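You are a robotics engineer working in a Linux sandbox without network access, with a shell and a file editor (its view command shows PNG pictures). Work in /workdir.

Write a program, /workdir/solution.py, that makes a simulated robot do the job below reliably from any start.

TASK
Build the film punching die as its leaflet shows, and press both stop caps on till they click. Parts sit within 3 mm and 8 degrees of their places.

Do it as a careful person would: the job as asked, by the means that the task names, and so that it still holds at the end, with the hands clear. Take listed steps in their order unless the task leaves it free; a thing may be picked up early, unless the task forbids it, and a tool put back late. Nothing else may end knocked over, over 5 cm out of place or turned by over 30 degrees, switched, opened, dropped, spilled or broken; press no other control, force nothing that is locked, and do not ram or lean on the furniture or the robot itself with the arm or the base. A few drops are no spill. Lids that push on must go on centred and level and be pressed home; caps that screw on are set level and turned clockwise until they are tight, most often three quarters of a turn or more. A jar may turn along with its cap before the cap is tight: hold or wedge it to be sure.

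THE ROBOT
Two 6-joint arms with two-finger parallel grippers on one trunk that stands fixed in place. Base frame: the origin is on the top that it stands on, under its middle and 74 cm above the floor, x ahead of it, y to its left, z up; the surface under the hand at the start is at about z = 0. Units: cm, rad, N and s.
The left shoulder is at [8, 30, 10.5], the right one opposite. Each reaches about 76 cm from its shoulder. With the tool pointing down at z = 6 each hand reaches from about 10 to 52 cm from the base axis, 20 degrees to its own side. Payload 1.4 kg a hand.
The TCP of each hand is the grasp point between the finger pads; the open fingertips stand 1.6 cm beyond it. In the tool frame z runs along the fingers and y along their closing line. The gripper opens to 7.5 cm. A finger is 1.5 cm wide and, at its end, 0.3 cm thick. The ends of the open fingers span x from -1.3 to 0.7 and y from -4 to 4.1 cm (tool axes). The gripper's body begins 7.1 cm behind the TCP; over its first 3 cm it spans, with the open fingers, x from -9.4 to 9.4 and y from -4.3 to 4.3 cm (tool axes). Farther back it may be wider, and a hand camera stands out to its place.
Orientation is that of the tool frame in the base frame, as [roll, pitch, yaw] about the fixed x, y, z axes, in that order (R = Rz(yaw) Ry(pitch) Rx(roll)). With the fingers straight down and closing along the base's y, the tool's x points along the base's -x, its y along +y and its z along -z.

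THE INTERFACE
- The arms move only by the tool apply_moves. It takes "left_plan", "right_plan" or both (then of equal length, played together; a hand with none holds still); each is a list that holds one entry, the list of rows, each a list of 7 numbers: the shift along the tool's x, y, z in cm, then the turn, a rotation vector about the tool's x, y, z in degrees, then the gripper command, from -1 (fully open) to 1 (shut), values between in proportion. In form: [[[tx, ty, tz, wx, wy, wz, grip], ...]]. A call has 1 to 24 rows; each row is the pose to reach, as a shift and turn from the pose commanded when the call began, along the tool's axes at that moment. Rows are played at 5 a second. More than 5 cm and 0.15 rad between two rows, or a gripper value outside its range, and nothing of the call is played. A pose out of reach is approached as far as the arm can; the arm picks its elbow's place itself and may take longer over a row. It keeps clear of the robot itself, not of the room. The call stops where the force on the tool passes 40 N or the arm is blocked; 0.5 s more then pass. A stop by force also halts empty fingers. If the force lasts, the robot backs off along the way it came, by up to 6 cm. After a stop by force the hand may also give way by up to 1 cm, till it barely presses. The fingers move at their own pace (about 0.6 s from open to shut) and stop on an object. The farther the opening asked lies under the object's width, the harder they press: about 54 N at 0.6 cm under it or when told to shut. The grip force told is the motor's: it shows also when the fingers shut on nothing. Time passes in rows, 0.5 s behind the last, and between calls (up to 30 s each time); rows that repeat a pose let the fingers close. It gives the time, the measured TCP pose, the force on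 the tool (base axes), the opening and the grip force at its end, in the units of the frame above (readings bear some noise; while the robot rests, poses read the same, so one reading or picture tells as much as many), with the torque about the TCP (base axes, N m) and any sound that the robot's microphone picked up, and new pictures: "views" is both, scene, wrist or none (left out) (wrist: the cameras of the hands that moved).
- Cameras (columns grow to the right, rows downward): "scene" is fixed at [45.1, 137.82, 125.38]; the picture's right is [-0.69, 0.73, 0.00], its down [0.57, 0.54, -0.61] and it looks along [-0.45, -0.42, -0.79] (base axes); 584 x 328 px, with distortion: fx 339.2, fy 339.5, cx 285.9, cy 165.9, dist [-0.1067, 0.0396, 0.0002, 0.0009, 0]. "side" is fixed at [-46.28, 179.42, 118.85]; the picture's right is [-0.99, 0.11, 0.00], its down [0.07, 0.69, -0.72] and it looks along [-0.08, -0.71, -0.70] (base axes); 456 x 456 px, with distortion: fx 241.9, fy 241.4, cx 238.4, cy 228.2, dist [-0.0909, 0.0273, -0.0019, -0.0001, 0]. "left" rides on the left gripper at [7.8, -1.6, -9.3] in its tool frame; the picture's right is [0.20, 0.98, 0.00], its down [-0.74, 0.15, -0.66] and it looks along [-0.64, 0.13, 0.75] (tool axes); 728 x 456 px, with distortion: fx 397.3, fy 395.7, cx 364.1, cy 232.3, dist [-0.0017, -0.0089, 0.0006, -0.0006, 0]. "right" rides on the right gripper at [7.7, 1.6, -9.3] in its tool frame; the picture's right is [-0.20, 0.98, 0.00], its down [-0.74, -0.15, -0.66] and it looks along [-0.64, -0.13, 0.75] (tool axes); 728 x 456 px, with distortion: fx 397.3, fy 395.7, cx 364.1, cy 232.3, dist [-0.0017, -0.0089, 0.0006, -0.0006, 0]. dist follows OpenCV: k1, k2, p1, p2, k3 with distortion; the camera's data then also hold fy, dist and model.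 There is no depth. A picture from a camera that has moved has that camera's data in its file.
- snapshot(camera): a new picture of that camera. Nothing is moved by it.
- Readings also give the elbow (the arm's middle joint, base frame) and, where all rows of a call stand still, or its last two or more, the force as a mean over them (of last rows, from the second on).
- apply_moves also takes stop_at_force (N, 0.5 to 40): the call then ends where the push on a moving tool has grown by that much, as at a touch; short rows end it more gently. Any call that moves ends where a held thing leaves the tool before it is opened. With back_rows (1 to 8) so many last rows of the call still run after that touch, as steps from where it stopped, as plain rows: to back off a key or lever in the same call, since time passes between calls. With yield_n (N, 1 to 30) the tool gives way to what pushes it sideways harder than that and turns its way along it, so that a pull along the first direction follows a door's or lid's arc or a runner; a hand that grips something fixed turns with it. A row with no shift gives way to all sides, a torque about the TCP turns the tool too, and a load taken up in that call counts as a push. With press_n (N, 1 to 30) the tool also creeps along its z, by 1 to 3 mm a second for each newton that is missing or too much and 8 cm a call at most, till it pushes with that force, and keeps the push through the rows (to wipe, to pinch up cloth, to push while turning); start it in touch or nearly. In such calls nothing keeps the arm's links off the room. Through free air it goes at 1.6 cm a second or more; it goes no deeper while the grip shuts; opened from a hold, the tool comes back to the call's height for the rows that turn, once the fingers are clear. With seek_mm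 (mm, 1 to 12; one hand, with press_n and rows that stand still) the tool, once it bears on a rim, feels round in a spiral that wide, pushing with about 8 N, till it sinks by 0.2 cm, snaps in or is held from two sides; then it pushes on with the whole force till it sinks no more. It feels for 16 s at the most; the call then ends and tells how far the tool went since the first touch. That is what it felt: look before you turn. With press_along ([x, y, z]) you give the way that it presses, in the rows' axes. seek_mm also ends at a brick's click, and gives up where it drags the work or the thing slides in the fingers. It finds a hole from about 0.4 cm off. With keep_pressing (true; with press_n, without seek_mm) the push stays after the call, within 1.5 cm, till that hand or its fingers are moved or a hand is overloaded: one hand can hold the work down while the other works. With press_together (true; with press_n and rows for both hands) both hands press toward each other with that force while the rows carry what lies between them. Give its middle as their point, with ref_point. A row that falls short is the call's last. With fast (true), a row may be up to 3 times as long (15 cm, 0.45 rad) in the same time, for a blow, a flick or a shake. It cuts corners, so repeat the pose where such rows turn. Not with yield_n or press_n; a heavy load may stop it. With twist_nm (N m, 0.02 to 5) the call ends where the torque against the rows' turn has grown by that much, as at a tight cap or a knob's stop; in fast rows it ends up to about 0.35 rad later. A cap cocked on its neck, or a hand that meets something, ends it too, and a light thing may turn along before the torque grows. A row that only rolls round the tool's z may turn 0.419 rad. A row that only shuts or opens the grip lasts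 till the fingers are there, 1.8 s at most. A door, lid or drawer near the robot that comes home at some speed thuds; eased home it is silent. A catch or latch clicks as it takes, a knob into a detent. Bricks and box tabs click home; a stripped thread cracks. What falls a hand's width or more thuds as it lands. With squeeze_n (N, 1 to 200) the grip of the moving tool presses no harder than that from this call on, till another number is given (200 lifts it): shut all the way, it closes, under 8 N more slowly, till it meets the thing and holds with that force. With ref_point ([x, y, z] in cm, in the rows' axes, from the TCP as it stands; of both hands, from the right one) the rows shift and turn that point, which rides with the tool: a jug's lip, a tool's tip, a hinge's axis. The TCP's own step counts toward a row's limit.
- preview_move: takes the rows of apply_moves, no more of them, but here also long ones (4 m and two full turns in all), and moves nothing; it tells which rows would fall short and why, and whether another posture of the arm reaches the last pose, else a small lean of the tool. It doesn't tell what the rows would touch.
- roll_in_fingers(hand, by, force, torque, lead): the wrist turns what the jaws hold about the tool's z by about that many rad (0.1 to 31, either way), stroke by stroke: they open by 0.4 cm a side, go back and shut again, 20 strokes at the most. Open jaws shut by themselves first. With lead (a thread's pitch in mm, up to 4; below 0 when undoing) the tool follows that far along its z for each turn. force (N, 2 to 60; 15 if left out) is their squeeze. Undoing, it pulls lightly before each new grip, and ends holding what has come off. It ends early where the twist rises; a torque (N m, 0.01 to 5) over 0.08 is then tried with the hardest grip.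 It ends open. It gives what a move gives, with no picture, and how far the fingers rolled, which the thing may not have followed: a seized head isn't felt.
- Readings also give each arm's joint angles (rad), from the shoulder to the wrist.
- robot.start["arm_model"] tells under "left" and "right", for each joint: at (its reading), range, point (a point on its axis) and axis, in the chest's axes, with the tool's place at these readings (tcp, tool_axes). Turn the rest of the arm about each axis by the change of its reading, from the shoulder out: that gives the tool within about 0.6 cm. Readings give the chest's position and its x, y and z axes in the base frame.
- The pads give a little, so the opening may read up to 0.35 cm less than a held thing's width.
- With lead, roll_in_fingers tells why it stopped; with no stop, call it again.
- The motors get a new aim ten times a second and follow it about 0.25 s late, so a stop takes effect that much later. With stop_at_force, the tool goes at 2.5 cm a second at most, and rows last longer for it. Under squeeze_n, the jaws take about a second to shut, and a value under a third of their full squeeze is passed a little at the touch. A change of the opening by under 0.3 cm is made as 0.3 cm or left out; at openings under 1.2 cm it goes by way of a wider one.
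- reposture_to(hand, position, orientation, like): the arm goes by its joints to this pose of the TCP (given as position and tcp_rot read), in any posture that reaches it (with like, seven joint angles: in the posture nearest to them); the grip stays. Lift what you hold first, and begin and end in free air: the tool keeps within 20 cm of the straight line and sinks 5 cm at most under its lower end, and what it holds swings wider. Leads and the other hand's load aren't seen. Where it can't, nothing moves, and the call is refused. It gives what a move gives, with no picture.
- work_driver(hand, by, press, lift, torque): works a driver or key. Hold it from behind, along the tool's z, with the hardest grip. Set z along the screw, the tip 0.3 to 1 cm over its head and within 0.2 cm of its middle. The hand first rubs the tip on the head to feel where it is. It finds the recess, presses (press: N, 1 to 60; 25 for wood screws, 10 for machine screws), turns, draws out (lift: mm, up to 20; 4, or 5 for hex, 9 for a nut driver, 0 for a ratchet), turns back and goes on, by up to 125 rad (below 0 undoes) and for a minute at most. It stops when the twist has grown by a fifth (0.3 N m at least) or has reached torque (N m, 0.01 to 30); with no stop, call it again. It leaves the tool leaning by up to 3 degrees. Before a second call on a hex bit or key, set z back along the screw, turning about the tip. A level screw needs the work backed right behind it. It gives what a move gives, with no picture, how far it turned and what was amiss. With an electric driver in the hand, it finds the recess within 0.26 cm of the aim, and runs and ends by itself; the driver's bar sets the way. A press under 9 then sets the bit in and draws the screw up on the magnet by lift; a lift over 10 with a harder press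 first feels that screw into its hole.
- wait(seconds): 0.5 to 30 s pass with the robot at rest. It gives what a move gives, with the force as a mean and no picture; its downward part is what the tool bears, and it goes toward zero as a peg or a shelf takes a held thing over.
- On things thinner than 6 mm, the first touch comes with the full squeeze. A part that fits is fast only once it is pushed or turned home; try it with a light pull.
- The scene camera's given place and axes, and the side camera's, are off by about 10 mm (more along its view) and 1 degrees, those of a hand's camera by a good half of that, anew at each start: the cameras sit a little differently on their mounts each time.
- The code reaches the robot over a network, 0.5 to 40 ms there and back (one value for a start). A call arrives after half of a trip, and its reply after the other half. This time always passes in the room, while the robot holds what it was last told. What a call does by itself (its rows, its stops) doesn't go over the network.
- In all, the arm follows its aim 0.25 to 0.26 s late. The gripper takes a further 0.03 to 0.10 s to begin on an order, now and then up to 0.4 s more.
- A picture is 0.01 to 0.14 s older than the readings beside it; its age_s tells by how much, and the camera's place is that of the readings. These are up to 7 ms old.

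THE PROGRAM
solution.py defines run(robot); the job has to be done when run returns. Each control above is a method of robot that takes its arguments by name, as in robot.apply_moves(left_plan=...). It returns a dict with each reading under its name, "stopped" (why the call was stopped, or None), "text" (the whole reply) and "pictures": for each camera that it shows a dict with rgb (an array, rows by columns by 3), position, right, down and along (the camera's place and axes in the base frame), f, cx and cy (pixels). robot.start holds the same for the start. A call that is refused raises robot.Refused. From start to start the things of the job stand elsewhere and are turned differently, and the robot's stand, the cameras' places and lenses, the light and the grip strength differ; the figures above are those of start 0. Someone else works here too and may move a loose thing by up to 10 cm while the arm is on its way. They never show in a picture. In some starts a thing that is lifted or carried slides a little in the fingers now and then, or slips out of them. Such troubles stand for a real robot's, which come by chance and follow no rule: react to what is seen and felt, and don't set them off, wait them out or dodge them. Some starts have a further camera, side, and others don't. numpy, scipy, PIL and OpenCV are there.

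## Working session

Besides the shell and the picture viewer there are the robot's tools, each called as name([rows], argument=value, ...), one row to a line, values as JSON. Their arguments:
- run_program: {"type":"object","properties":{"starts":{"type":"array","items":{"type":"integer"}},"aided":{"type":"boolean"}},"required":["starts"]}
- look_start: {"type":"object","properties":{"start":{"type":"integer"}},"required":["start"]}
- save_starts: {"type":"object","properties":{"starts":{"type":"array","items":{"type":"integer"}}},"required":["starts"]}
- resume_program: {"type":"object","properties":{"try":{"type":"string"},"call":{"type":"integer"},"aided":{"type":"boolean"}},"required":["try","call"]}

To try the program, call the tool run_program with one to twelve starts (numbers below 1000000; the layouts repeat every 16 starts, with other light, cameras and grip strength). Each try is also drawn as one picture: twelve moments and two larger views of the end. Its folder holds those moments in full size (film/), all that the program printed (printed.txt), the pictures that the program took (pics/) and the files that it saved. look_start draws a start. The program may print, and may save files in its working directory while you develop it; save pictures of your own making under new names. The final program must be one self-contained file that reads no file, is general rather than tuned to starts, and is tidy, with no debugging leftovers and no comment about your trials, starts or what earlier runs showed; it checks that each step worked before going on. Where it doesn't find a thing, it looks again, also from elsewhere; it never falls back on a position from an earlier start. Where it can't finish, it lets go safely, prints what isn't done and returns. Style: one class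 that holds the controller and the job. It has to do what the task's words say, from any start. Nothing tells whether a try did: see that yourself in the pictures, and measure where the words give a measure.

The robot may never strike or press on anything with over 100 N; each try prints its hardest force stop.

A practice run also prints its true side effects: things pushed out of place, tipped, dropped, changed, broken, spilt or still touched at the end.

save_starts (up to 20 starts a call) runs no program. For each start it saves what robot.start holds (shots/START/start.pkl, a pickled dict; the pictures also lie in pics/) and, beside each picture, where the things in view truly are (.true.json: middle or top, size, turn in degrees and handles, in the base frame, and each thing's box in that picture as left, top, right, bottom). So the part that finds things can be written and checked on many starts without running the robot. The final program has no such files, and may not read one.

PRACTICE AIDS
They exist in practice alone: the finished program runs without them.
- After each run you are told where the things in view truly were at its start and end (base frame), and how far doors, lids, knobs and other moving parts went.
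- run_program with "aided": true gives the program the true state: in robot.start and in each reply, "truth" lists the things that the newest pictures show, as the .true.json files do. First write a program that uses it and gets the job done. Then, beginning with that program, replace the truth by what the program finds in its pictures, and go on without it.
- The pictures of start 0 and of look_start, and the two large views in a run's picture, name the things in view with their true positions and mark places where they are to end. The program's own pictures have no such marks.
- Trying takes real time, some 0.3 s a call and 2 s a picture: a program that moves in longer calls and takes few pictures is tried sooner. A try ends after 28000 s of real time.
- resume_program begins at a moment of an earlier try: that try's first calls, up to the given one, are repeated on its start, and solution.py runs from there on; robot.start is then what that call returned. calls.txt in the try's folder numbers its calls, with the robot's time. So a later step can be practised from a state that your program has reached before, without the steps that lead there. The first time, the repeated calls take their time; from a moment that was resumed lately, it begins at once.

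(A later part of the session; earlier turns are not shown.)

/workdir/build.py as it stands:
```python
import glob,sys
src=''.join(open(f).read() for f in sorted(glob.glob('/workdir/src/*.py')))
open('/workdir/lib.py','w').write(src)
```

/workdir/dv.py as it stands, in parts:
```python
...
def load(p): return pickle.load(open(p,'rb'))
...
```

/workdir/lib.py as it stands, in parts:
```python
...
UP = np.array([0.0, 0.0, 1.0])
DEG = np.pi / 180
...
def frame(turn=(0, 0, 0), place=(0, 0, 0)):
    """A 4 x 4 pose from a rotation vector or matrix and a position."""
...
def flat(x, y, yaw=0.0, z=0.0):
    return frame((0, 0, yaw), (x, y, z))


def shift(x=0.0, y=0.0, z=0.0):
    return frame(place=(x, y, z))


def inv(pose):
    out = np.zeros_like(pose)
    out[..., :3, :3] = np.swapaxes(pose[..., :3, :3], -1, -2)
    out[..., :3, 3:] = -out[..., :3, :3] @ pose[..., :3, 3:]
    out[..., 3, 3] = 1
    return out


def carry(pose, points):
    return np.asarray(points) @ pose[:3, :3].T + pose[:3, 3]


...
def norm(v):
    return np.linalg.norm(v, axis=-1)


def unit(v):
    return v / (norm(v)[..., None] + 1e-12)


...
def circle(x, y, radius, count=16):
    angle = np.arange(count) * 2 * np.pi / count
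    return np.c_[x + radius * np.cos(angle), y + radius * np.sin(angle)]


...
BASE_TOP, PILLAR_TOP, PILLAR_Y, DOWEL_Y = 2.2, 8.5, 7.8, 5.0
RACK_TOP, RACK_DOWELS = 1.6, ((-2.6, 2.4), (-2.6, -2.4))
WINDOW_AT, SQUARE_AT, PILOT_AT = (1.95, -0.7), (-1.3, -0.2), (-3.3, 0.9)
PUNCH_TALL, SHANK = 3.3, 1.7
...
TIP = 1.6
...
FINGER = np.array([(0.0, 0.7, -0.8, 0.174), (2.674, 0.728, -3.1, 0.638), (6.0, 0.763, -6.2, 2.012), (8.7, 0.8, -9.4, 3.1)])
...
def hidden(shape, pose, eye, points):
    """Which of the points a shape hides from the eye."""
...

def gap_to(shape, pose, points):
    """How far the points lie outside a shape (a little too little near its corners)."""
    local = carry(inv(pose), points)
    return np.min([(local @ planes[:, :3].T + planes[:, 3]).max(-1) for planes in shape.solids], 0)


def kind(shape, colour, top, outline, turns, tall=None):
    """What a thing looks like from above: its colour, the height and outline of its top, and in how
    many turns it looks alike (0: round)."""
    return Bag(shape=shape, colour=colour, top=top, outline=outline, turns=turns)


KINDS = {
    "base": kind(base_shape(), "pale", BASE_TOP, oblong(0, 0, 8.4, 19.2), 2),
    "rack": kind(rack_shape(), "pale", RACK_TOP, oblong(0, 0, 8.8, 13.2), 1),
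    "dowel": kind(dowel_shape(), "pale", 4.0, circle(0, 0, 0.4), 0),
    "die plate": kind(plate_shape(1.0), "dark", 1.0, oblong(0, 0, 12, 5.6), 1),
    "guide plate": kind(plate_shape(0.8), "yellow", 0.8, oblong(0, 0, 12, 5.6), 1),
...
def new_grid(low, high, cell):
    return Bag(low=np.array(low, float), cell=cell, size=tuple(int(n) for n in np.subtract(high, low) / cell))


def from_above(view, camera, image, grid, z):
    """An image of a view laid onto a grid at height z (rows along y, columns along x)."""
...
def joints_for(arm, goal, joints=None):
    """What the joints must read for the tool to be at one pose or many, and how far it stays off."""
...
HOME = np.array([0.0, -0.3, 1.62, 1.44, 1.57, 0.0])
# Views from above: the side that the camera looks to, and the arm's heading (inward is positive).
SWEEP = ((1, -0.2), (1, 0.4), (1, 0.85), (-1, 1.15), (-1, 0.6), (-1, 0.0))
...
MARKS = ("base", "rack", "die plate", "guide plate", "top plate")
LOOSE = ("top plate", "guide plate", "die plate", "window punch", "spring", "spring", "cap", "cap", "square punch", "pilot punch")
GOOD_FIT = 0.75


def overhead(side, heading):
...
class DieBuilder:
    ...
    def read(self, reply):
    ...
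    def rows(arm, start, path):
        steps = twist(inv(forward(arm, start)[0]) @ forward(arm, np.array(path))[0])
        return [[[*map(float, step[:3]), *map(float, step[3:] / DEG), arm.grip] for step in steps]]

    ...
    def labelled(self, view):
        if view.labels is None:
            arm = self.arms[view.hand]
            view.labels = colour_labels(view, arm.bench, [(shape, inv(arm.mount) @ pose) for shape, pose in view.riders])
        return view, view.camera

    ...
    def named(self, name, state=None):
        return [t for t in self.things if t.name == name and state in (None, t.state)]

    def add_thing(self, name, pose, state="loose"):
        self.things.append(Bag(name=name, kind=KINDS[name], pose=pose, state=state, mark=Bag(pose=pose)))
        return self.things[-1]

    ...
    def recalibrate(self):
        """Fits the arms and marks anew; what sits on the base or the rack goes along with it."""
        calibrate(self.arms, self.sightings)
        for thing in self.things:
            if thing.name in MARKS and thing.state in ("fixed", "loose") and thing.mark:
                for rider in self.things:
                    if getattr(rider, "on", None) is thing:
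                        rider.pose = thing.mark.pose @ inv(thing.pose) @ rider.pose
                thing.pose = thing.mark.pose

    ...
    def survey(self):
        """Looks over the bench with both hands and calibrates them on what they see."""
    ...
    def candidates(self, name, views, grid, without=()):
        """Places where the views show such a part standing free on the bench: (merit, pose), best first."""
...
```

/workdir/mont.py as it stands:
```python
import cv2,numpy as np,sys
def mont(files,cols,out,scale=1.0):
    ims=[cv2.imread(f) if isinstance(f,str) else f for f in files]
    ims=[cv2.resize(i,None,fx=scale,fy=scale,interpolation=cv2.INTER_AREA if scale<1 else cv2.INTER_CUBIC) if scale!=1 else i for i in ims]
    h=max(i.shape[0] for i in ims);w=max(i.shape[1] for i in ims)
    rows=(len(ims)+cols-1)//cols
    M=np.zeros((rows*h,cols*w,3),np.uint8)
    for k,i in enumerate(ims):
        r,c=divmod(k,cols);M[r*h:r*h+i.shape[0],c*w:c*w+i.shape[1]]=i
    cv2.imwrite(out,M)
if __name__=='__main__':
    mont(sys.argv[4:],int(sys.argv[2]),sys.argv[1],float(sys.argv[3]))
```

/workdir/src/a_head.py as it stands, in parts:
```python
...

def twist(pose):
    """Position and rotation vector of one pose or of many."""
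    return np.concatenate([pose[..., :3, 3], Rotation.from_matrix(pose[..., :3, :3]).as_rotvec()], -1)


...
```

View /workdir/v/a.png

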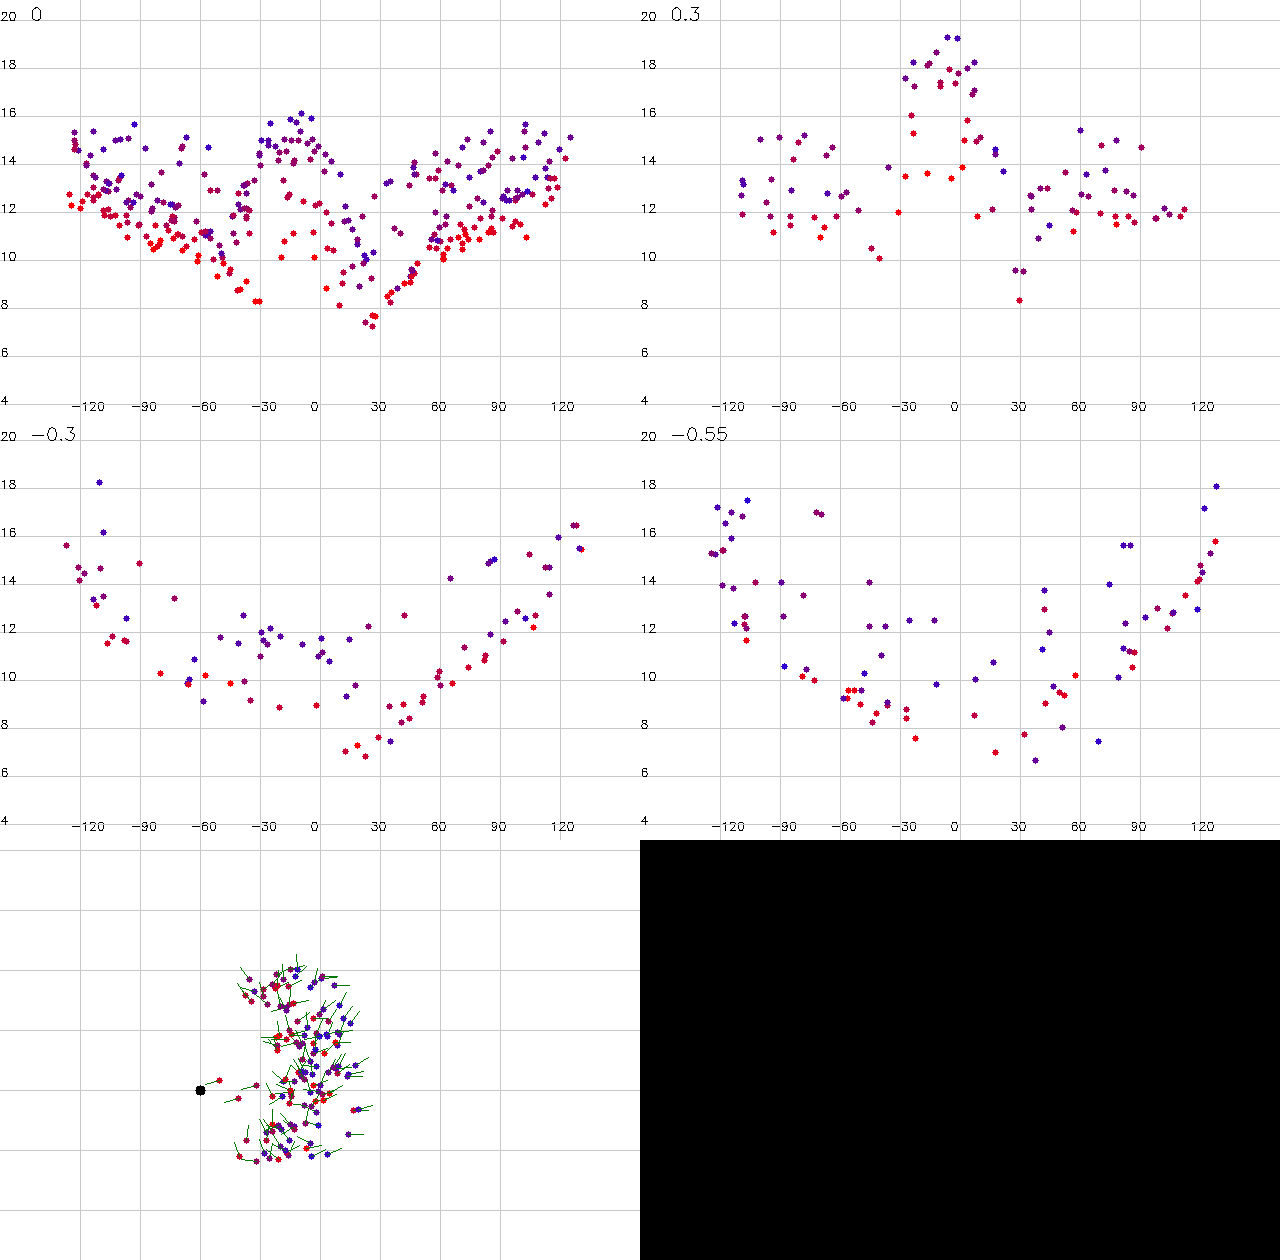

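```bash
cd /workdir
python3 - <<'E'
import re
p='src/b_shapes.py';s=open(p).read()
s=s.replace('''def gap_to(shape, pose, points):
    """How far the points lie outside a shape (a little too little near its corners)."""
    local = carry(inv(pose), points)
    return np.min([(local @ planes[:, :3].T + planes[:, 3]).max(-1) for planes in shape.solids], 0)


def kind(shape, colour, top, outline, turns, tall=None):''','''def gap_to(shape, pose, points):
    """How far the points lie outside a shape. Heights are known best, so a gap over it counts fourfold."""
    local = carry(inv(pose), points)
    weights = [1 + 3 * (planes[:, :3] @ pose[2, :3] > 0.9) for planes in shape.solids]
    return np.min([((local @ planes[:, :3].T + planes[:, 3]) * weight).max(-1) for planes, weight in zip(shape.solids, weights)], 0)


def hand_points(opening):
    """Points on the fingers and on the underside of the gripper and its camera, in the tool frame."""
    points = [(x, y, -7.1) for x in np.linspace(-9.4, 9.4, 13) for y in np.linspace(-4.3, 4.3, 6)]
    for h in (0, 0.5, 1.1, 1.8, 2.7, 3.6, 4.7, 6, 7.3):
        front, back, thick = (np.interp(h, FINGER[:, 0], FINGER[:, k]) for k in (1, 2, 3))
        points += [(x, side * (opening / 2 + y), TIP - h) for x in np.linspace(back, front, 3 + int(h)) for y in (-0.1, thick) for side in (-1, 1)]
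    return np.array(points)


def kind(shape, colour, top, outline, turns):''')
open(p,'w').write(s)
E
cat > src/d_grasps.py <<'E'


# ---------------------------------------------------------------- grasps and seats

DOWN = frame((0, np.pi, 0))
PITCHES = (0.0, 0.17, -0.17, 0.35, -0.35, 0.55, -0.55)


def grasps_of(name, height, squeeze):
    """All ways to take a standing part from above, with the fingertips at a height over its foot."""
    kind = KINDS[name]
    size = np.ptp(kind.outline, axis=0)
    long = size[0] > 7
    yaws = np.arange(0, 360, 180 if long else 90 if kind.turns else 15) * DEG
    ways = np.array([(yaw, pitch, slide) for yaw in yaws for pitch in PITCHES for slide in ((0, -2.5, 2.5) if long else (0,))])
    poses = np.array([flat(0, 0, yaw, height + 0.7 * abs(np.sin(pitch))) @ shift(slide - 0.6 * np.tan(pitch)) @ frame((0, -pitch, 0)) @ DOWN @ shift(z=-TIP)
                      for yaw, pitch, slide in ways])
    apart = (ways[:, None, 0] - ways[:, 0]) * kind.turns / (2 * np.pi)
    alike = (np.abs(ways[:, None, 1:] - ways[:, 1:]).max(-1) < 1e-6) & (np.abs(apart - np.rint(apart)) < 1e-6)
    return Bag(poses=poses, widths=np.where(np.abs(np.sin(ways[:, 0])) > 0.9, *size), costs=3 * np.abs(ways[:, 1]) + 0.4 * np.abs(ways[:, 2]),
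               alike=alike, squeeze=squeeze)


GRASPS = {name: grasps_of(name, height, squeeze) for name, height, squeeze in (
    ("dowel", 2.2, 200), ("die plate", 0.25, 200), ("guide plate", 0.2, 200), ("pilot punch", SHANK + 0.4, 200), ("square punch", SHANK + 0.4, 200),
    ("window punch", SHANK + 0.4, 200), ("spring", 2.2, 20), ("top plate", 0.3, 200), ("cap", 0.45, 20))}
PLATE_SEAT = flat(0, 0, -np.pi / 2)
# The leaflet's steps: the part, its seat in the base's frame, and how far over the seat it meets its guide.
STEPS = (
    ("dowel", flat(0, DOWEL_Y, 0, 0.6), 1.6),
    ("dowel", flat(0, -DOWEL_Y, 0, 0.6), 1.6),
    ("die plate", PLATE_SEAT @ shift(z=BASE_TOP), 2.4),
    ("guide plate", PLATE_SEAT @ shift(z=BASE_TOP + 1.0), 1.4),
    ("pilot punch", PLATE_SEAT @ shift(*PILOT_AT, 4.0 - SHANK), SHANK),
    ("square punch", PLATE_SEAT @ shift(*SQUARE_AT, 4.0 - SHANK), SHANK),
    ("window punch", PLATE_SEAT @ shift(*WINDOW_AT, 4.0 - SHANK), SHANK),
    ("spring", flat(0, PILLAR_Y, 0, BASE_TOP), PILLAR_TOP - BASE_TOP),
    ("spring", flat(0, -PILLAR_Y, 0, BASE_TOP), PILLAR_TOP - BASE_TOP),
    ("top plate", PLATE_SEAT @ shift(z=6.0), PILLAR_TOP - 6.0),
    ("cap", flat(0, PILLAR_Y, 0, 7.2), PILLAR_TOP - 7.2),
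    ("cap", flat(0, -PILLAR_Y, 0, 7.2), PILLAR_TOP - 7.2),
)
E
cat > src/f_plan.py <<'E'

    def find_parts(self, views):
        """Adds the loose parts that the views show and that are not known yet."""
        places = np.array([view.camera[:2, 3] for view in views])
        grid = new_grid((0, places[:, 1].min() - 30), (60, places[:, 1].max() + 30), 0.15)
        self.things = [t for t in self.things if t.state != "lost"]
        wanted = [name for name in dict.fromkeys(LOOSE) if len(self.named(name)) < LOOSE.count(name)]
        offers = [(merit + 0.3 * (name in MARKS), name, pose) for name in wanted for merit, pose in self.candidates(name, views, grid)]
        for merit, name, pose in sorted(offers, key=lambda offer: -offer[0]):
            taken = any(gap_to(t.kind.shape, t.pose, pose[None, :3, 3] + 0.3 * UP)[0] < 0.4 for t in self.things if t.state != "held")
            if merit > 1.2 + 0.5 * (name in MARKS) and not taken and len(self.named(name)) < LOOSE.count(name):
                self.add_thing(name, pose)

    def map_clutter(self, views):
        """Heights that the things which are not of this job may have: no higher than the lowest
        point through which bench is seen, and no steeper than a leaflet on its stand."""
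        grid = new_grid((-10, -90), (80, 90), 0.5)
        sights = [self.labelled(view) for view in views]

        def bench_through(z):
            seen = sum(from_above(view, camera, (view.labels == 1).astype(np.float32), grid, z) for view, camera in sights)
            return cv2.morphologyEx((seen > 0.8).astype(np.uint8), cv2.MORPH_OPEN, np.ones((2, 2)))

        free = bench_through(0)
        for thing in self.things:
            corners = carry(thing.pose, np.c_[thing.kind.outline + 2.5 * unit(thing.kind.outline), np.zeros(len(thing.kind.outline))])
            cv2.fillConvexPoly(free, np.rint((corners[:, :2] - grid.low) / grid.cell).astype(np.int32), 1)
        free = cv2.morphologyEx(free, cv2.MORPH_CLOSE, np.ones((4, 4)))
        inland = grid.cell * cv2.distanceTransform(1 - free, cv2.DIST_L2, 5)
        grid.heights = np.where(free, -9, np.minimum(1.5 + 2 * inland, 27)).astype(np.float32)
        for z in (9, 7, 5, 3):
            grid.heights[(bench_through(z) > 0) & (grid.heights > z)] = z
        self.clutter = grid

    # ------------------------------------------------------------ planning

    def over_clutter(self, points):
        cells = np.clip(np.rint((points[..., :2] - self.clutter.low) / self.clutter.cell).astype(int), 0, np.array(self.clutter.size) - 1)
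        return points[..., 2] - self.clutter.heights[cells[..., 1], cells[..., 0]]

    def clearance(self, points, without):
        """The least gap between each set of points and the known things."""
        gaps, middle = np.full(points.shape[:-1], 3.0), points.reshape(-1, 3).mean(0)
        for thing in self.things:
            if thing is not without and thing.state not in ("held", "lost") and norm(thing.pose[:2, 3] - middle[:2]) < 28:
                low = points[..., 2] < carry(thing.pose, thing.kind.shape.corners)[:, 2].max() + 0.75
                gaps[low] = np.minimum(gaps[low], gap_to(thing.kind.shape, thing.pose, points[low]))
        return gaps.min(-1)

    def rate(self, arm, thing, pose, rise, slack, spot):
        """For each grasp of a part at a pose, the joint angles and a cost: low where the arm is at ease there and
        a rise higher, the fingers have room to open by the slack, and the camera sees the spot."""
        grasps = GRASPS[thing.name]
        tools = pose @ grasps.poses
        joints, miss = joints_for(arm, np.array([tools, shift(z=rise) @ tools]))
        margin = np.minimum(joints - arm.low, arm.high - joints).min((0, 2))
        reach = norm(tools[:, :2, 3] - arm.points[0, :2])
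        costs = np.where((miss.max(0) < 0.05) & (margin > 0.04), grasps.costs + 0.1 / np.maximum(margin, 0.04) + np.square(reach / 35), np.inf)
        chosen = np.flatnonzero(costs < np.inf)
        if len(chosen):
            hands = {width: hand_points(min(width + 2 * slack, 7.5)) for width in set(grasps.widths)}
            points = np.array([carry(tools[k], hands[grasps.widths[k]]) for k in chosen])
            gap = np.minimum(self.clearance(points, thing), 3 + 25 * (points[..., 2].min(-1) - 0.2))
            costs[chosen] += np.where(gap > 0.12, 0.6 / np.maximum(gap, 0.12), np.inf) + 0.7 * np.maximum(0, 2 - self.over_clutter(points).min(-1))
            tall = [t for t in self.things if t is not thing and t.state in ("fixed", "seated") and norm(t.pose[:2, 3] - spot[:2]) < 16]
            ring = spot + np.c_[circle(0, 0, 0.5, 6), np.full(6, 0.1)]
            for k in chosen[costs[chosen] < np.inf] if tall else ():
                eye = (tools[k] @ arm.mount)[:3, 3] + UP * rise / 2
                costs[k] += 2 * np.any([hidden(t.kind.shape, t.pose, eye, ring) for t in tall], 0).mean()
        return Bag(arm=arm, tools=tools, joints=joints[0], costs=costs, rise=rise, tried=set())

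    def rate_pick(self, arm, thing, pose):
        return self.rate(arm, thing, pose, thing.kind.top - 0.5 * (thing.name == "dowel") + 0.5, 0.7, pose[:3, 3] + UP * 0.7 * thing.kind.top)

    def rate_place(self, arm, thing, pose, rise):
        return self.rate(arm, thing, pose, rise + 0.8, 0.35, pose[:3, 3] + UP * (rise if thing.name not in MARKS else 9))

    @staticmethod
    def way_down(arm, tool, rise):
        """Joint angles from the travel posture down to a tool pose: travel, overhead, a rise over it, there."""
        there = joints_for(arm, tool)[0]
        near = joints_for(arm, shift(z=rise) @ tool, there)[0]
        axis = np.cross(UP, unit(tool[:3, 3] - arm.points[0]))
        place = np.r_[tool[:2, 3], max(15.0, tool[2, 3] + rise + 1.5)]
        joints, miss = joints_for(arm, np.array([frame(frame(-lean * unit(axis))[:3, :3] @ tool[:3, :3], place) for lean in np.arange(0, 0.9, 0.05)]), near)
        overhead = joints[np.argmin(np.maximum(miss, 0.05) + 30 * np.maximum(0, np.maximum(arm.low - joints, joints - arm.high).max(-1) + 0.03))]
        travel = np.r_[min(overhead[0], 1.05), TRAVEL, np.clip(overhead[5], -1.9, 1.9)]
        return [travel, np.clip(overhead, arm.low + 0.03, arm.high - 0.03), near, there]

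    def passable(self, rated, k):
        """Whether the arm gets to a grasp, and a little round it, without meeting itself."""
        if k not in rated.tried:
            arm, tool = rated.arm, rated.tools[k]
            stops = [arm.aim] + self.way_down(arm, tool, rated.rise)
            path = [joints for a, b, count in zip(stops, stops[1:], (7, 7, 3, 2)) for joints in np.linspace(a, b, count + 1)[1:]]
            path += list(joints_for(arm, np.array([shift(x, y, -0.1) @ tool for x, y in circle(0, 0, 0.5, 4)]), stops[-1])[0])
            if "short" in self.robot.preview_move(**{arm.hand + "_plan": self.rows(arm, arm.aim, path)})["text"]:
                rated.costs[k] = np.inf
            rated.tried.add(k)
        return rated.costs[k] < np.inf

    def best_pair(self, thing, pairs, limit=np.inf, checked=True):
        """Of rated picks and places, the cheapest two that one grasp joins."""
        while pairs:
            totals = np.array([np.where(GRASPS[thing.name].alike, pick.costs[:, None] + place.costs, np.inf) for pick, place in pairs])
            which, i, j = np.unravel_index(totals.argmin(), totals.shape)
            pick, place = pairs[which]
            if not totals.min() < limit:
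                break
            if not checked or self.passable(pick, i) and self.passable(place, j):
                return Bag(arm=pick.arm, cost=totals.min(), grasp=i, pick=pick, place=place, regrasp=j)
        return None

    def free_spots(self, thing, count=6):
        """Poses in which a part can be set down on the bench, with room round it."""
        base = self.named("base")[0].pose
        rim = np.array([(x, y, 0.3) for x, y in thing.kind.outline + 1.0 * unit(thing.kind.outline)])
        rim = np.vstack([np.linspace(a, b, 1 + int(norm(b - a)), endpoint=False) for a, b in zip(rim, np.roll(rim, 1, 0))] + [[(0, 0, 0.3)]])
        yaws = np.arange(0, 2 * np.pi / thing.kind.turns, np.pi / 6) if thing.kind.turns else [0.0]
        offers = []
        for x in np.arange(14, 47, 2.0):
            for y in base[1, 3] + np.arange(-36, 31, 2.0):
                poses = np.array([flat(x, y, yaw) for yaw in yaws])
                points = np.array([carry(pose, rim) for pose in poses])
                gaps = np.where(self.over_clutter(points).min(-1) > 0, self.clearance(points, thing), -1)
                hands = {min(self.arms.values(), key=lambda arm: norm(arm.points[0, :2] - pose[:2, 3])).hand for pose in (base, thing.pose)}
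                strain = max(abs(norm(self.arms[hand].points[0, :2] - (x, y)) - 28) for hand in hands)
                if gaps.max() > 0.5:
                    offers.append((strain / 6 - gaps.mean(), poses[gaps > 0.5]))
        spots = []
        for _, poses in sorted(offers, key=lambda offer: offer[0]):
            if len(spots) < count and all(norm(poses[0, :2, 3] - other[0, :2, 3]) > 5 for other in spots):
                spots.append(poses)
        return [pose for poses in spots for pose in poses]

    def plan(self, thing, seat, rise):
        """How to bring a part to its seat, or where no grasp does that well, to a spot on the bench from which one does."""
        arms = list(self.arms.values())
        picks, places = [self.rate_pick(arm, thing, thing.pose) for arm in arms], [self.rate_place(arm, thing, seat, rise) for arm in arms]
        direct = self.best_pair(thing, list(zip(picks, places)))
        ideal = min(pick.costs.min() for pick in picks) + min(place.costs.min() for place in places)
        if direct and (direct.cost < ideal + REGRASP_COST or thing.set_down):
            direct.spot = None
            return direct
        detours = []
        for spot in self.free_spots(thing):
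            onward = self.best_pair(thing, [(self.rate_pick(arm, thing, spot), place) for arm, place in zip(arms, places)], checked=False)
            for pick in picks if onward else ():
                if pick.costs.min() < np.inf:
                    place = self.rate_place(pick.arm, thing, spot, 1.0)
                    place.costs, place.spot = place.costs + onward.cost, spot
                    detours.append((pick, place))
        plan = self.best_pair(thing, detours, direct.cost + REGRASP_COST / 2 if direct else np.inf) or direct
        if plan:
            plan.spot = getattr(plan.place, "spot", None)
        return plan
E
python3 - <<'E'
p='/workdir/src/e_control.py';s=open(p).read()
s=s.replace("GOOD_FIT = 0.75\n","GOOD_FIT = 0.75\nREGRASP_COST = 4.0\n")
s=s.replace("# Views from above: the side","TRAVEL = np.array([-0.1, 1.7, 1.44, 1.57])\n# Views from above: the side")
s=s.replace("state=state, mark=Bag(pose=pose))","state=state, mark=Bag(pose=pose), on=None, set_down=False)")
s=s.replace('getattr(rider, "on", None) is thing','rider.on is thing')
open(p,'w').write(s)
E
cat > src/g_job.py <<'E'

    def take_stock(self):
        views = self.survey()
        for rack in self.named("rack"):
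            for x, y in RACK_DOWELS:
                self.add_thing("dowel", rack.pose @ shift(x, y)).on = rack
        self.find_parts(views)
        self.map_clutter(views)
        return views
E
cat > rec.py <<'E'
"""recorder and replayer of robot calls"""
import pickle,time,numpy as np
class Recorder:
    def __init__(s,robot,path='calls.pkl'):
        s._r=robot;s.start=robot.start;s.Refused=robot.Refused;s.f=open(path,'wb');pickle.dump(robot.start,s.f);s.n=0
    def __getattr__(s,name):
        def call(**k):
            try: r=getattr(s._r,name)(**k)
            except s.Refused as e: r=e
            s.n+=1;pickle.dump((name,k,r if isinstance(r,dict) else str(r)),s.f);s.f.flush()
            if not isinstance(r,dict): raise r
            return r
        return call
class End(BaseException): pass
def calls(d):
    f=open(d+'/calls.pkl','rb');yield pickle.load(f)
    while True:
        try: yield pickle.load(f)
        except EOFError: return
class Replay:
    class Refused(Exception): pass
    def __init__(s,d,strict=False): s.it=calls(d);s.start=next(s.it);s.n=0;s.strict=strict
    def __getattr__(s,name):
        def call(**k):
            while True:
                c=next(s.it,None);s.n+=1
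                if c is None: raise End('end of record')
                if c[0]==name: break
                if c[0]=='preview_move': continue
                raise End(f'call {s.n}: {name} asked, {c[0]} recorded')
            if isinstance(c[2],str): raise s.Refused(c[2])
            return c[2]
        return call
E
cat > solution.py <<'E'
import sys,pickle,time; sys.path.insert(0,'/workdir')
from lib import *
from rec import *
def run(robot):
    robot=Recorder(robot);t=time.time()
    B=DieBuilder(robot);V=B.take_stock()
    print(robot.n,round(time.time()-t),B.reply['time_s'],len(B.things),len(B.sightings))
    B.robot=None;pickle.dump(B,open('state.pkl','wb'));B.robot=robot
    base=B.named('base')[0].pose;log=open('plan.txt','w')
    for name,seat,rise in STEPS:
        t=time.time();n=robot.n
        if not B.named(name,'loose'): print('missing',name);continue
        th=B.named(name,'loose')[0];p=B.plan(th,base@seat,rise)
        if p is None: print('NO PLAN',name,th.pose[:2,3].round())
        else:
            f=lambda T:'%.0f/%.0f'%(np.arctan2(-T[1,0],-T[0,0])/DEG,-np.arcsin(T[2,0])/DEG)
            print(name,th.pose[:2,3].round(),p.arm.hand,'cost %.1f %.1f'%(p.pick.costs[p.grasp],p.place.costs[p.regrasp]),f(p.pick.tools[p.grasp]),f(p.place.tools[p.regrasp]),'' if p.spot is None else 'VIA %s'%p.spot[:2,3].round(),robot.n-n,'%.1fs'%(time.time()-t),file=log,flush=True)
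        th.pose=base@seat;th.state='seated'
E
python3 build.py; python3 -c "import lib"
```

```text
(no output)
```

run_program(starts=[0,7])

```text
start 0: the program crashed; ended at 79 s after 40 calls; force stops 0; side effects: none; picture: runs/014_start0/film.png
truly, at the start (base frame, cm): black die plate middle [34.2, 64.0, 0.5], turned 168.0 degrees; brass guide plate middle [10.4, 52.2, 0.4], turned 57.0 degrees; red top plate middle [40.8, 29.3, 0.6], turned 58.0 degrees; window punch middle [40.3, 52.3, 1.7], turned 51.0 degrees; yellow die spring middle [13.7, 26.8, 1.9], turned -72.0 degrees; yellow die spring middle [18.9, 9.0, 1.9], turned 141.0 degrees; black stop cap middle [48.5, 12.4, 0.9], turned 107.0 degrees; black stop cap middle [39.5, 10.8, 0.9], turned -126.0 degrees; scrap tray middle [31.5, -39.0, 1.1], turned -90.0 degrees; black front bezel middle [28.0, -19.0, 3.8], turned -90.0 degrees; new screen middle [28.0, -19.0, 2.6], turned -90.0 degrees; display leaflet middle [58.9, -19.0, 13.3], turned -90.0 degrees; punching die leaflet middle [61.6, 36.2, 13.3], turned -88.0 degrees; cracked screen middle [25.5, 0.5, 1.6], turned -87.0 degrees
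truly, at the end (base frame, cm): black die plate middle [34.2, 64.0, 0.5], turned 168.0 degrees; brass guide plate middle [10.4, 52.2, 0.4], turned 57.0 degrees; red top plate middle [40.8, 29.3, 0.6], turned 58.0 degrees; window punch middle [40.3, 52.3, 1.7], turned 51.0 degrees; square punch middle [18.4, 18.5, 1.7], turned 82.0 degrees; pilot punch middle [35.2, 14.3, 1.7], turned -44.0 degrees; steel dowel middle [23.9, 22.4, 2.0], turned -90.0 degrees; yellow die spring middle [13.7, 26.8, 1.9], turned -72.0 degrees; steel dowel middle [23.9, 17.6, 2.0], turned -90.0 degrees; yellow die spring middle [18.9, 9.0, 1.9], turned 141.0 degrees; black stop cap middle [48.5, 12.4, 0.9], turned 107.0 degrees; black stop cap middle [39.5, 10.8, 0.9], turned -126.0 degrees; black front bezel middle [28.0, -19.0, 3.8], turned -90.0 degrees; scrap tray middle [31.5, -39.0, 1.1], turned -90.0 degrees; display leaflet middle [58.9, -19.0, 13.3], turned -90.0 degrees; cracked screen middle [25.5, 0.5, 1.6], turned -87.0 degrees
40 64 79.1 14 24
Traceback (most recent call last):
  File "solution.py", line 13, in run
    th=B.named(name,'loose')[0];p=B.plan(th,base@seat,rise)
                                  ~~~~~~^^^^^^^^^^^^^^^^^^^
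  File "/workdir/lib.py", line 1056, in plan
    picks, places = [self.rate_pick(arm, thing, thing.pose) for arm in arms], [self.rate_place(arm, thing, seat, rise) for arm in arms]
                     ~~~~~~~~~~~~~~^^^^^^^^^^^^^^^^^^^^^^^^
  File "/workdir/lib.py", line 990, in rate_pick
    return self.rate(arm, thing, pose, thing.kind.top - 0.5 * (thing.name == "dowel") + 0.5, 0.7, pose[:3, 3] + UP * 0.7 * thing.kind.top)
           ~~~~~~~~~^^^^^^^^^^^^^^^^^^^^^^^^^^^^^^^^^^^^^^^^^^^^^^^^^^^^^^^^^^^^^^^^^^^^^^^^^^^^^^^^^^^^^^^^^^^^^^^^^^^^^^^^^^^^^^^^^^^^^^
  File "/workdir/lib.py", line 972, in rate
    joints, miss = joints_for(arm, np.array([tools, shift(z=rise) @ tools]))
                   ~~~~~~~~~~^^^^^^^^^^^^^^^^^^^^^^^^^^^^^^^^^^^^^^^^^^^^^^^
  File "/workdir/lib.py", line 580, in joints_for
    true, miss = inverse(arm, goal, None if joints is None else joints + bias, arm.low + bias - 0.02, arm.high + bias + 0.02)
                 ~~~~~~~^^^^^^^^^^^^^^^^^^^^^^^^^^^^^^^^^^^^^^^^^^^^^^^^^^^^^^^^^^^^^^^^^^^^^^^^^^^^^^^^^^^^^^^^^^^^^^^^^^^^^
  File "/workdir/lib.py", line 549, in inverse
    turn = Rotation.from_matrix(goal[..., :3, :3] @ np.swapaxes(pose[..., :3, :3], -1, -2)).as_rotvec()
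           ~~~~~~~~~~~~~~~~~~~~^^^^^^^^^^^^^^^^^^^^^^^^^^^^^^^^^^^^^^^^^^^^^^^^^^^^^^^^^^^^
  File "scipy/spatial/transform/_rotation.pyx", line 1128, in scipy.spatial.transform._rotation.Rotation.from_matrix
ValueError: Expected `matrix` to have shape (3, 3) or (N, 3, 3), got (2, 168, 3, 3)

start 7: the program crashed; ended at 60 s after 30 calls; force stops 0; side effects: none; picture: runs/014_start7/film.png
truly, at the start (base frame, cm): black die plate middle [32.2, 23.4, 0.5], turned 108.0 degrees; brass guide plate middle [17.6, 21.3, 0.4], turned 164.0 degrees; red top plate middle [42.7, 3.4, 0.6], turned -80.0 degrees; window punch middle [40.2, -17.8, 1.7], turned -163.0 degrees; pilot punch middle [47.0, -12.9, 1.7], turned 24.0 degrees; yellow die spring middle [14.1, -1.9, 1.9], turned 38.0 degrees; yellow die spring middle [20.6, -11.8, 1.9], turned 4.0 degrees; black stop cap middle [51.0, -22.3, 0.9], turned 17.0 degrees; cracked screen middle [25.5, -39.5, 1.6], turned -87.0 degrees; red plug middle [34.0, 46.3, 0.6], turned 180.0 degrees; blue plug middle [29.9, 44.3, 0.6], turned -180.0 degrees; silver thumb nut middle [28.0, -53.4, 4.9], turned -90.0 degrees; punching die leaflet middle [61.3, 9.6, 13.3], turned -88.0 degrees; black front bezel middle [28.0, -59.0, 3.8], turned -90.0 degrees; new screen middle [28.0, -59.0, 2.6], turned -90.0 degrees; panel back case middle [28.0, -59.0, 2.9], turned -90.0 degrees
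truly, at the end (base frame, cm): black die plate middle [32.2, 23.4, 0.5], turned 108.0 degrees; brass guide plate middle [17.6, 21.3, 0.4], turned 164.0 degrees; red top plate middle [42.7, 3.4, 0.6], turned -80.0 degrees; window punch middle [40.2, -17.8, 1.7], turned -163.0 degrees; square punch middle [54.6, -19.9, 1.7], turned 85.0 degrees; pilot punch middle [47.0, -12.9, 1.7], turned 24.0 degrees; yellow die spring middle [14.1, -1.9, 1.9], turned 38.0 degrees; yellow die spring middle [20.6, -11.8, 1.9], turned 4.0 degrees; black stop cap middle [51.0, -22.3, 0.9], turned 17.0 degrees; cracked screen middle [25.5, -39.5, 1.6], turned -87.0 degrees; yellow plug middle [21.7, 43.5, 0.6], turned 180.0 degrees; blue plug middle [29.9, 44.3, 0.6], turned -180.0 degrees; black plug middle [25.8, 45.5, 0.6], turned 180.0 degrees; red plug middle [34.0, 46.3, 0.6], turned 180.0 degrees; green plug middle [17.6, 44.8, 0.6], turned 180.0 degrees; silver thumb nut middle [28.0, -53.4, 4.9], turned -90.0 degrees
30 49 60.3 13 37
Traceback (most recent call last):
  File "solution.py", line 13, in run
    th=B.named(name,'loose')[0];p=B.plan(th,base@seat,rise)
                                  ~~~~~~^^^^^^^^^^^^^^^^^^^
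  File "/workdir/lib.py", line 1056, in plan
    picks, places = [self.rate_pick(arm, thing, thing.pose) for arm in arms], [self.rate_place(arm, thing, seat, rise) for arm in arms]
                     ~~~~~~~~~~~~~~^^^^^^^^^^^^^^^^^^^^^^^^
  File "/workdir/lib.py", line 990, in rate_pick
    return self.rate(arm, thing, pose, thing.kind.top - 0.5 * (thing.name == "dowel") + 0.5, 0.7, pose[:3, 3] + UP * 0.7 * thing.kind.top)
           ~~~~~~~~~^^^^^^^^^^^^^^^^^^^^^^^^^^^^^^^^^^^^^^^^^^^^^^^^^^^^^^^^^^^^^^^^^^^^^^^^^^^^^^^^^^^^^^^^^^^^^^^^^^^^^^^^^^^^^^^^^^^^^^
  File "/workdir/lib.py", line 972, in rate
    joints, miss = joints_for(arm, np.array([tools, shift(z=rise) @ tools]))
                   ~~~~~~~~~~^^^^^^^^^^^^^^^^^^^^^^^^^^^^^^^^^^^^^^^^^^^^^^^
  File "/workdir/lib.py", line 580, in joints_for
    true, miss = inverse(arm, goal, None if joints is None else joints + bias, arm.low + bias - 0.02, arm.high + bias + 0.02)
                 ~~~~~~~^^^^^^^^^^^^^^^^^^^^^^^^^^^^^^^^^^^^^^^^^^^^^^^^^^^^^^^^^^^^^^^^^^^^^^^^^^^^^^^^^^^^^^^^^^^^^^^^^^^^^
  File "/workdir/lib.py", line 549, in inverse
    turn = Rotation.from_matrix(goal[..., :3, :3] @ np.swapaxes(pose[..., :3, :3], -1, -2)).as_rotvec()
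           ~~~~~~~~~~~~~~~~~~~~^^^^^^^^^^^^^^^^^^^^^^^^^^^^^^^^^^^^^^^^^^^^^^^^^^^^^^^^^^^^
  File "scipy/spatial/transform/_rotation.pyx", line 1128, in scipy.spatial.transform._rotation.Rotation.from_matrix
ValueError: Expected `matrix` to have shape (3, 3) or (N, 3, 3), got (2, 168, 3, 3)
```

```bash
cd /workdir && cat runs/014_*/plan.txt
```

```text
(no output)
```

```bash
cd /workdir && python3 - <<'E'
p='src/a_head.py';s=open(p).read()
s=s.replace('''    return np.concatenate([pose[..., :3, 3], Rotation.from_matrix(pose[..., :3, :3]).as_rotvec()], -1)''','''    return np.concatenate([pose[..., :3, 3], turn_of(pose[..., :3, :3])], -1)''')
s=s.replace('''def twist(pose):''','''def turn_of(matrix):
    return Rotation.from_matrix(matrix.reshape(-1, 3, 3)).as_rotvec().reshape(matrix.shape[:-1])


def twist(pose):''')
open(p,'w').write(s)
p='src/d_arm.py';s=open(p).read()
s=s.replace("Rotation.from_matrix(goal[..., :3, :3] @ np.swapaxes(pose[..., :3, :3], -1, -2)).as_rotvec()","turn_of(goal[..., :3, :3] @ np.swapaxes(pose[..., :3, :3], -1, -2))")
open(p,'w').write(s)
E
cat > tplan.py <<'E'
from dv import *
def showmap(B,out='v/a.png'):
    g=B.clutter;im=cv2.applyColorMap((g.heights.clip(0,12)*21).astype('u1'),cv2.COLORMAP_JET);im[g.heights<0]=255;im=cv2.resize(im,None,fx=3,fy=3,interpolation=0)
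    for t in B.things:
        P=carry(t.pose,np.c_[t.kind.outline,np.zeros(len(t.kind.outline))])[:,:2];cv2.polylines(im,[np.rint((P-g.low)/g.cell*3).astype('i4')],True,0)
    return np.ascontiguousarray(np.rot90(im[::-1],1))
if __name__=='__main__':
  ims=[]
  for d in sys.argv[1:]:
    B=load(d+'/state.pkl');B.robot=Bag(preview_move=lambda **k:{'text':''});ims.append(showmap(B))
    base=B.named('base')[0].pose;print(d)
    for name,seat,rise in STEPS:
        t=time.time()
        if not B.named(name,'loose'): print('missing',name);continue
        th=B.named(name,'loose')[0];p=B.plan(th,base@seat,rise)
        if p is None: print('NO PLAN',name,th.pose[:2,3].round())
        else:
            f=lambda T:'%.0f/%.0f'%(np.arctan2(-T[1,0],-T[0,0])/DEG,-np.arcsin(T[2,0])/DEG)
            print(name,th.pose[:2,3].round(),p.arm.hand,'cost %.1f %.1f'%(p.pick.costs[p.grasp],p.place.costs[p.regrasp]),f(p.pick.tools[p.grasp]),f(p.place.tools[p.regrasp]),'' if p.spot is None else 'VIA %s'%p.spot[:2,3].round(),'%.1fs'%(time.time()-t))
        th.pose=base@seat;th.state='seated'
  mont(ims,1,'v/a.png')
E
python3 tplan.py runs/014_start0 runs/014_start7
```

```text
runs/014_start0
dowel [23. 23.] left cost 0.8 1.3 -14/0 -59/0  0.2s
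dowel [23. 18.] left cost 0.8 1.0 -14/0 106/0  0.2s
die plate [33. 64.] left cost 2.1 1.3 -11/0 91/0  0.1s
guide plate [ 9. 52.] left cost 0.8 1.7 58/0 -89/0  0.1s
pilot punch [35. 15.] left cost 1.3 1.3 -0/0 -59/0  0.2s
square punch [18. 19.] left cost 0.7 2.2 -6/0 -89/0  0.1s
window punch [39. 53.] left cost 2.0 1.2 53/0 -89/0  0.1s
spring [18.  9.] left cost 0.9 1.9 -75/0 121/0  0.2s
spring [13. 27.] left cost 0.7 1.6 -45/0 16/0  0.2s
top plate [40. 30.] left cost 1.3 1.0 59/0 91/0  0.1s
cap [39. 11.] left cost 1.6 1.9 30/0 121/0  0.2s
cap [48. 13.] left cost 2.2 1.6 75/0 16/0  0.2s
runs/014_start7
dowel [ 23. -18.] right cost 0.8 2.7 45/0 -45/0  0.2s
dowel [ 23. -23.] right cost 0.7 1.5 30/0 75/0  0.2s
die plate [31. 23.] left cost 1.7 2.0 107/0 -90/0  0.1s
guide plate [17. 21.] left cost 0.5 3.7 -16/0 90/0 VIA [28. 26.] 3.4s
missing pilot punch
square punch [ 53. -21.] right cost 3.1 1.8 -96/0 -0/0  0.1s
window punch [ 39. -18.] right cost 1.5 2.0 17/0 90/0  0.1s
spring [ 19. -12.] left cost 2.3 2.0 180/0 60/0  0.3s
spring [13. -2.] right cost 1.1 2.0 -180/0 135/0  0.3s
top plate [42.  3.] left cost 2.3 1.8 -80/0 -90/0  0.1s
cap [ 13. -23.] right cost 0.5 3.1 90/0 180/0  0.3s
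cap [ 50. -23.] right cost 2.1 2.0 105/0 150/0  0.2s
```

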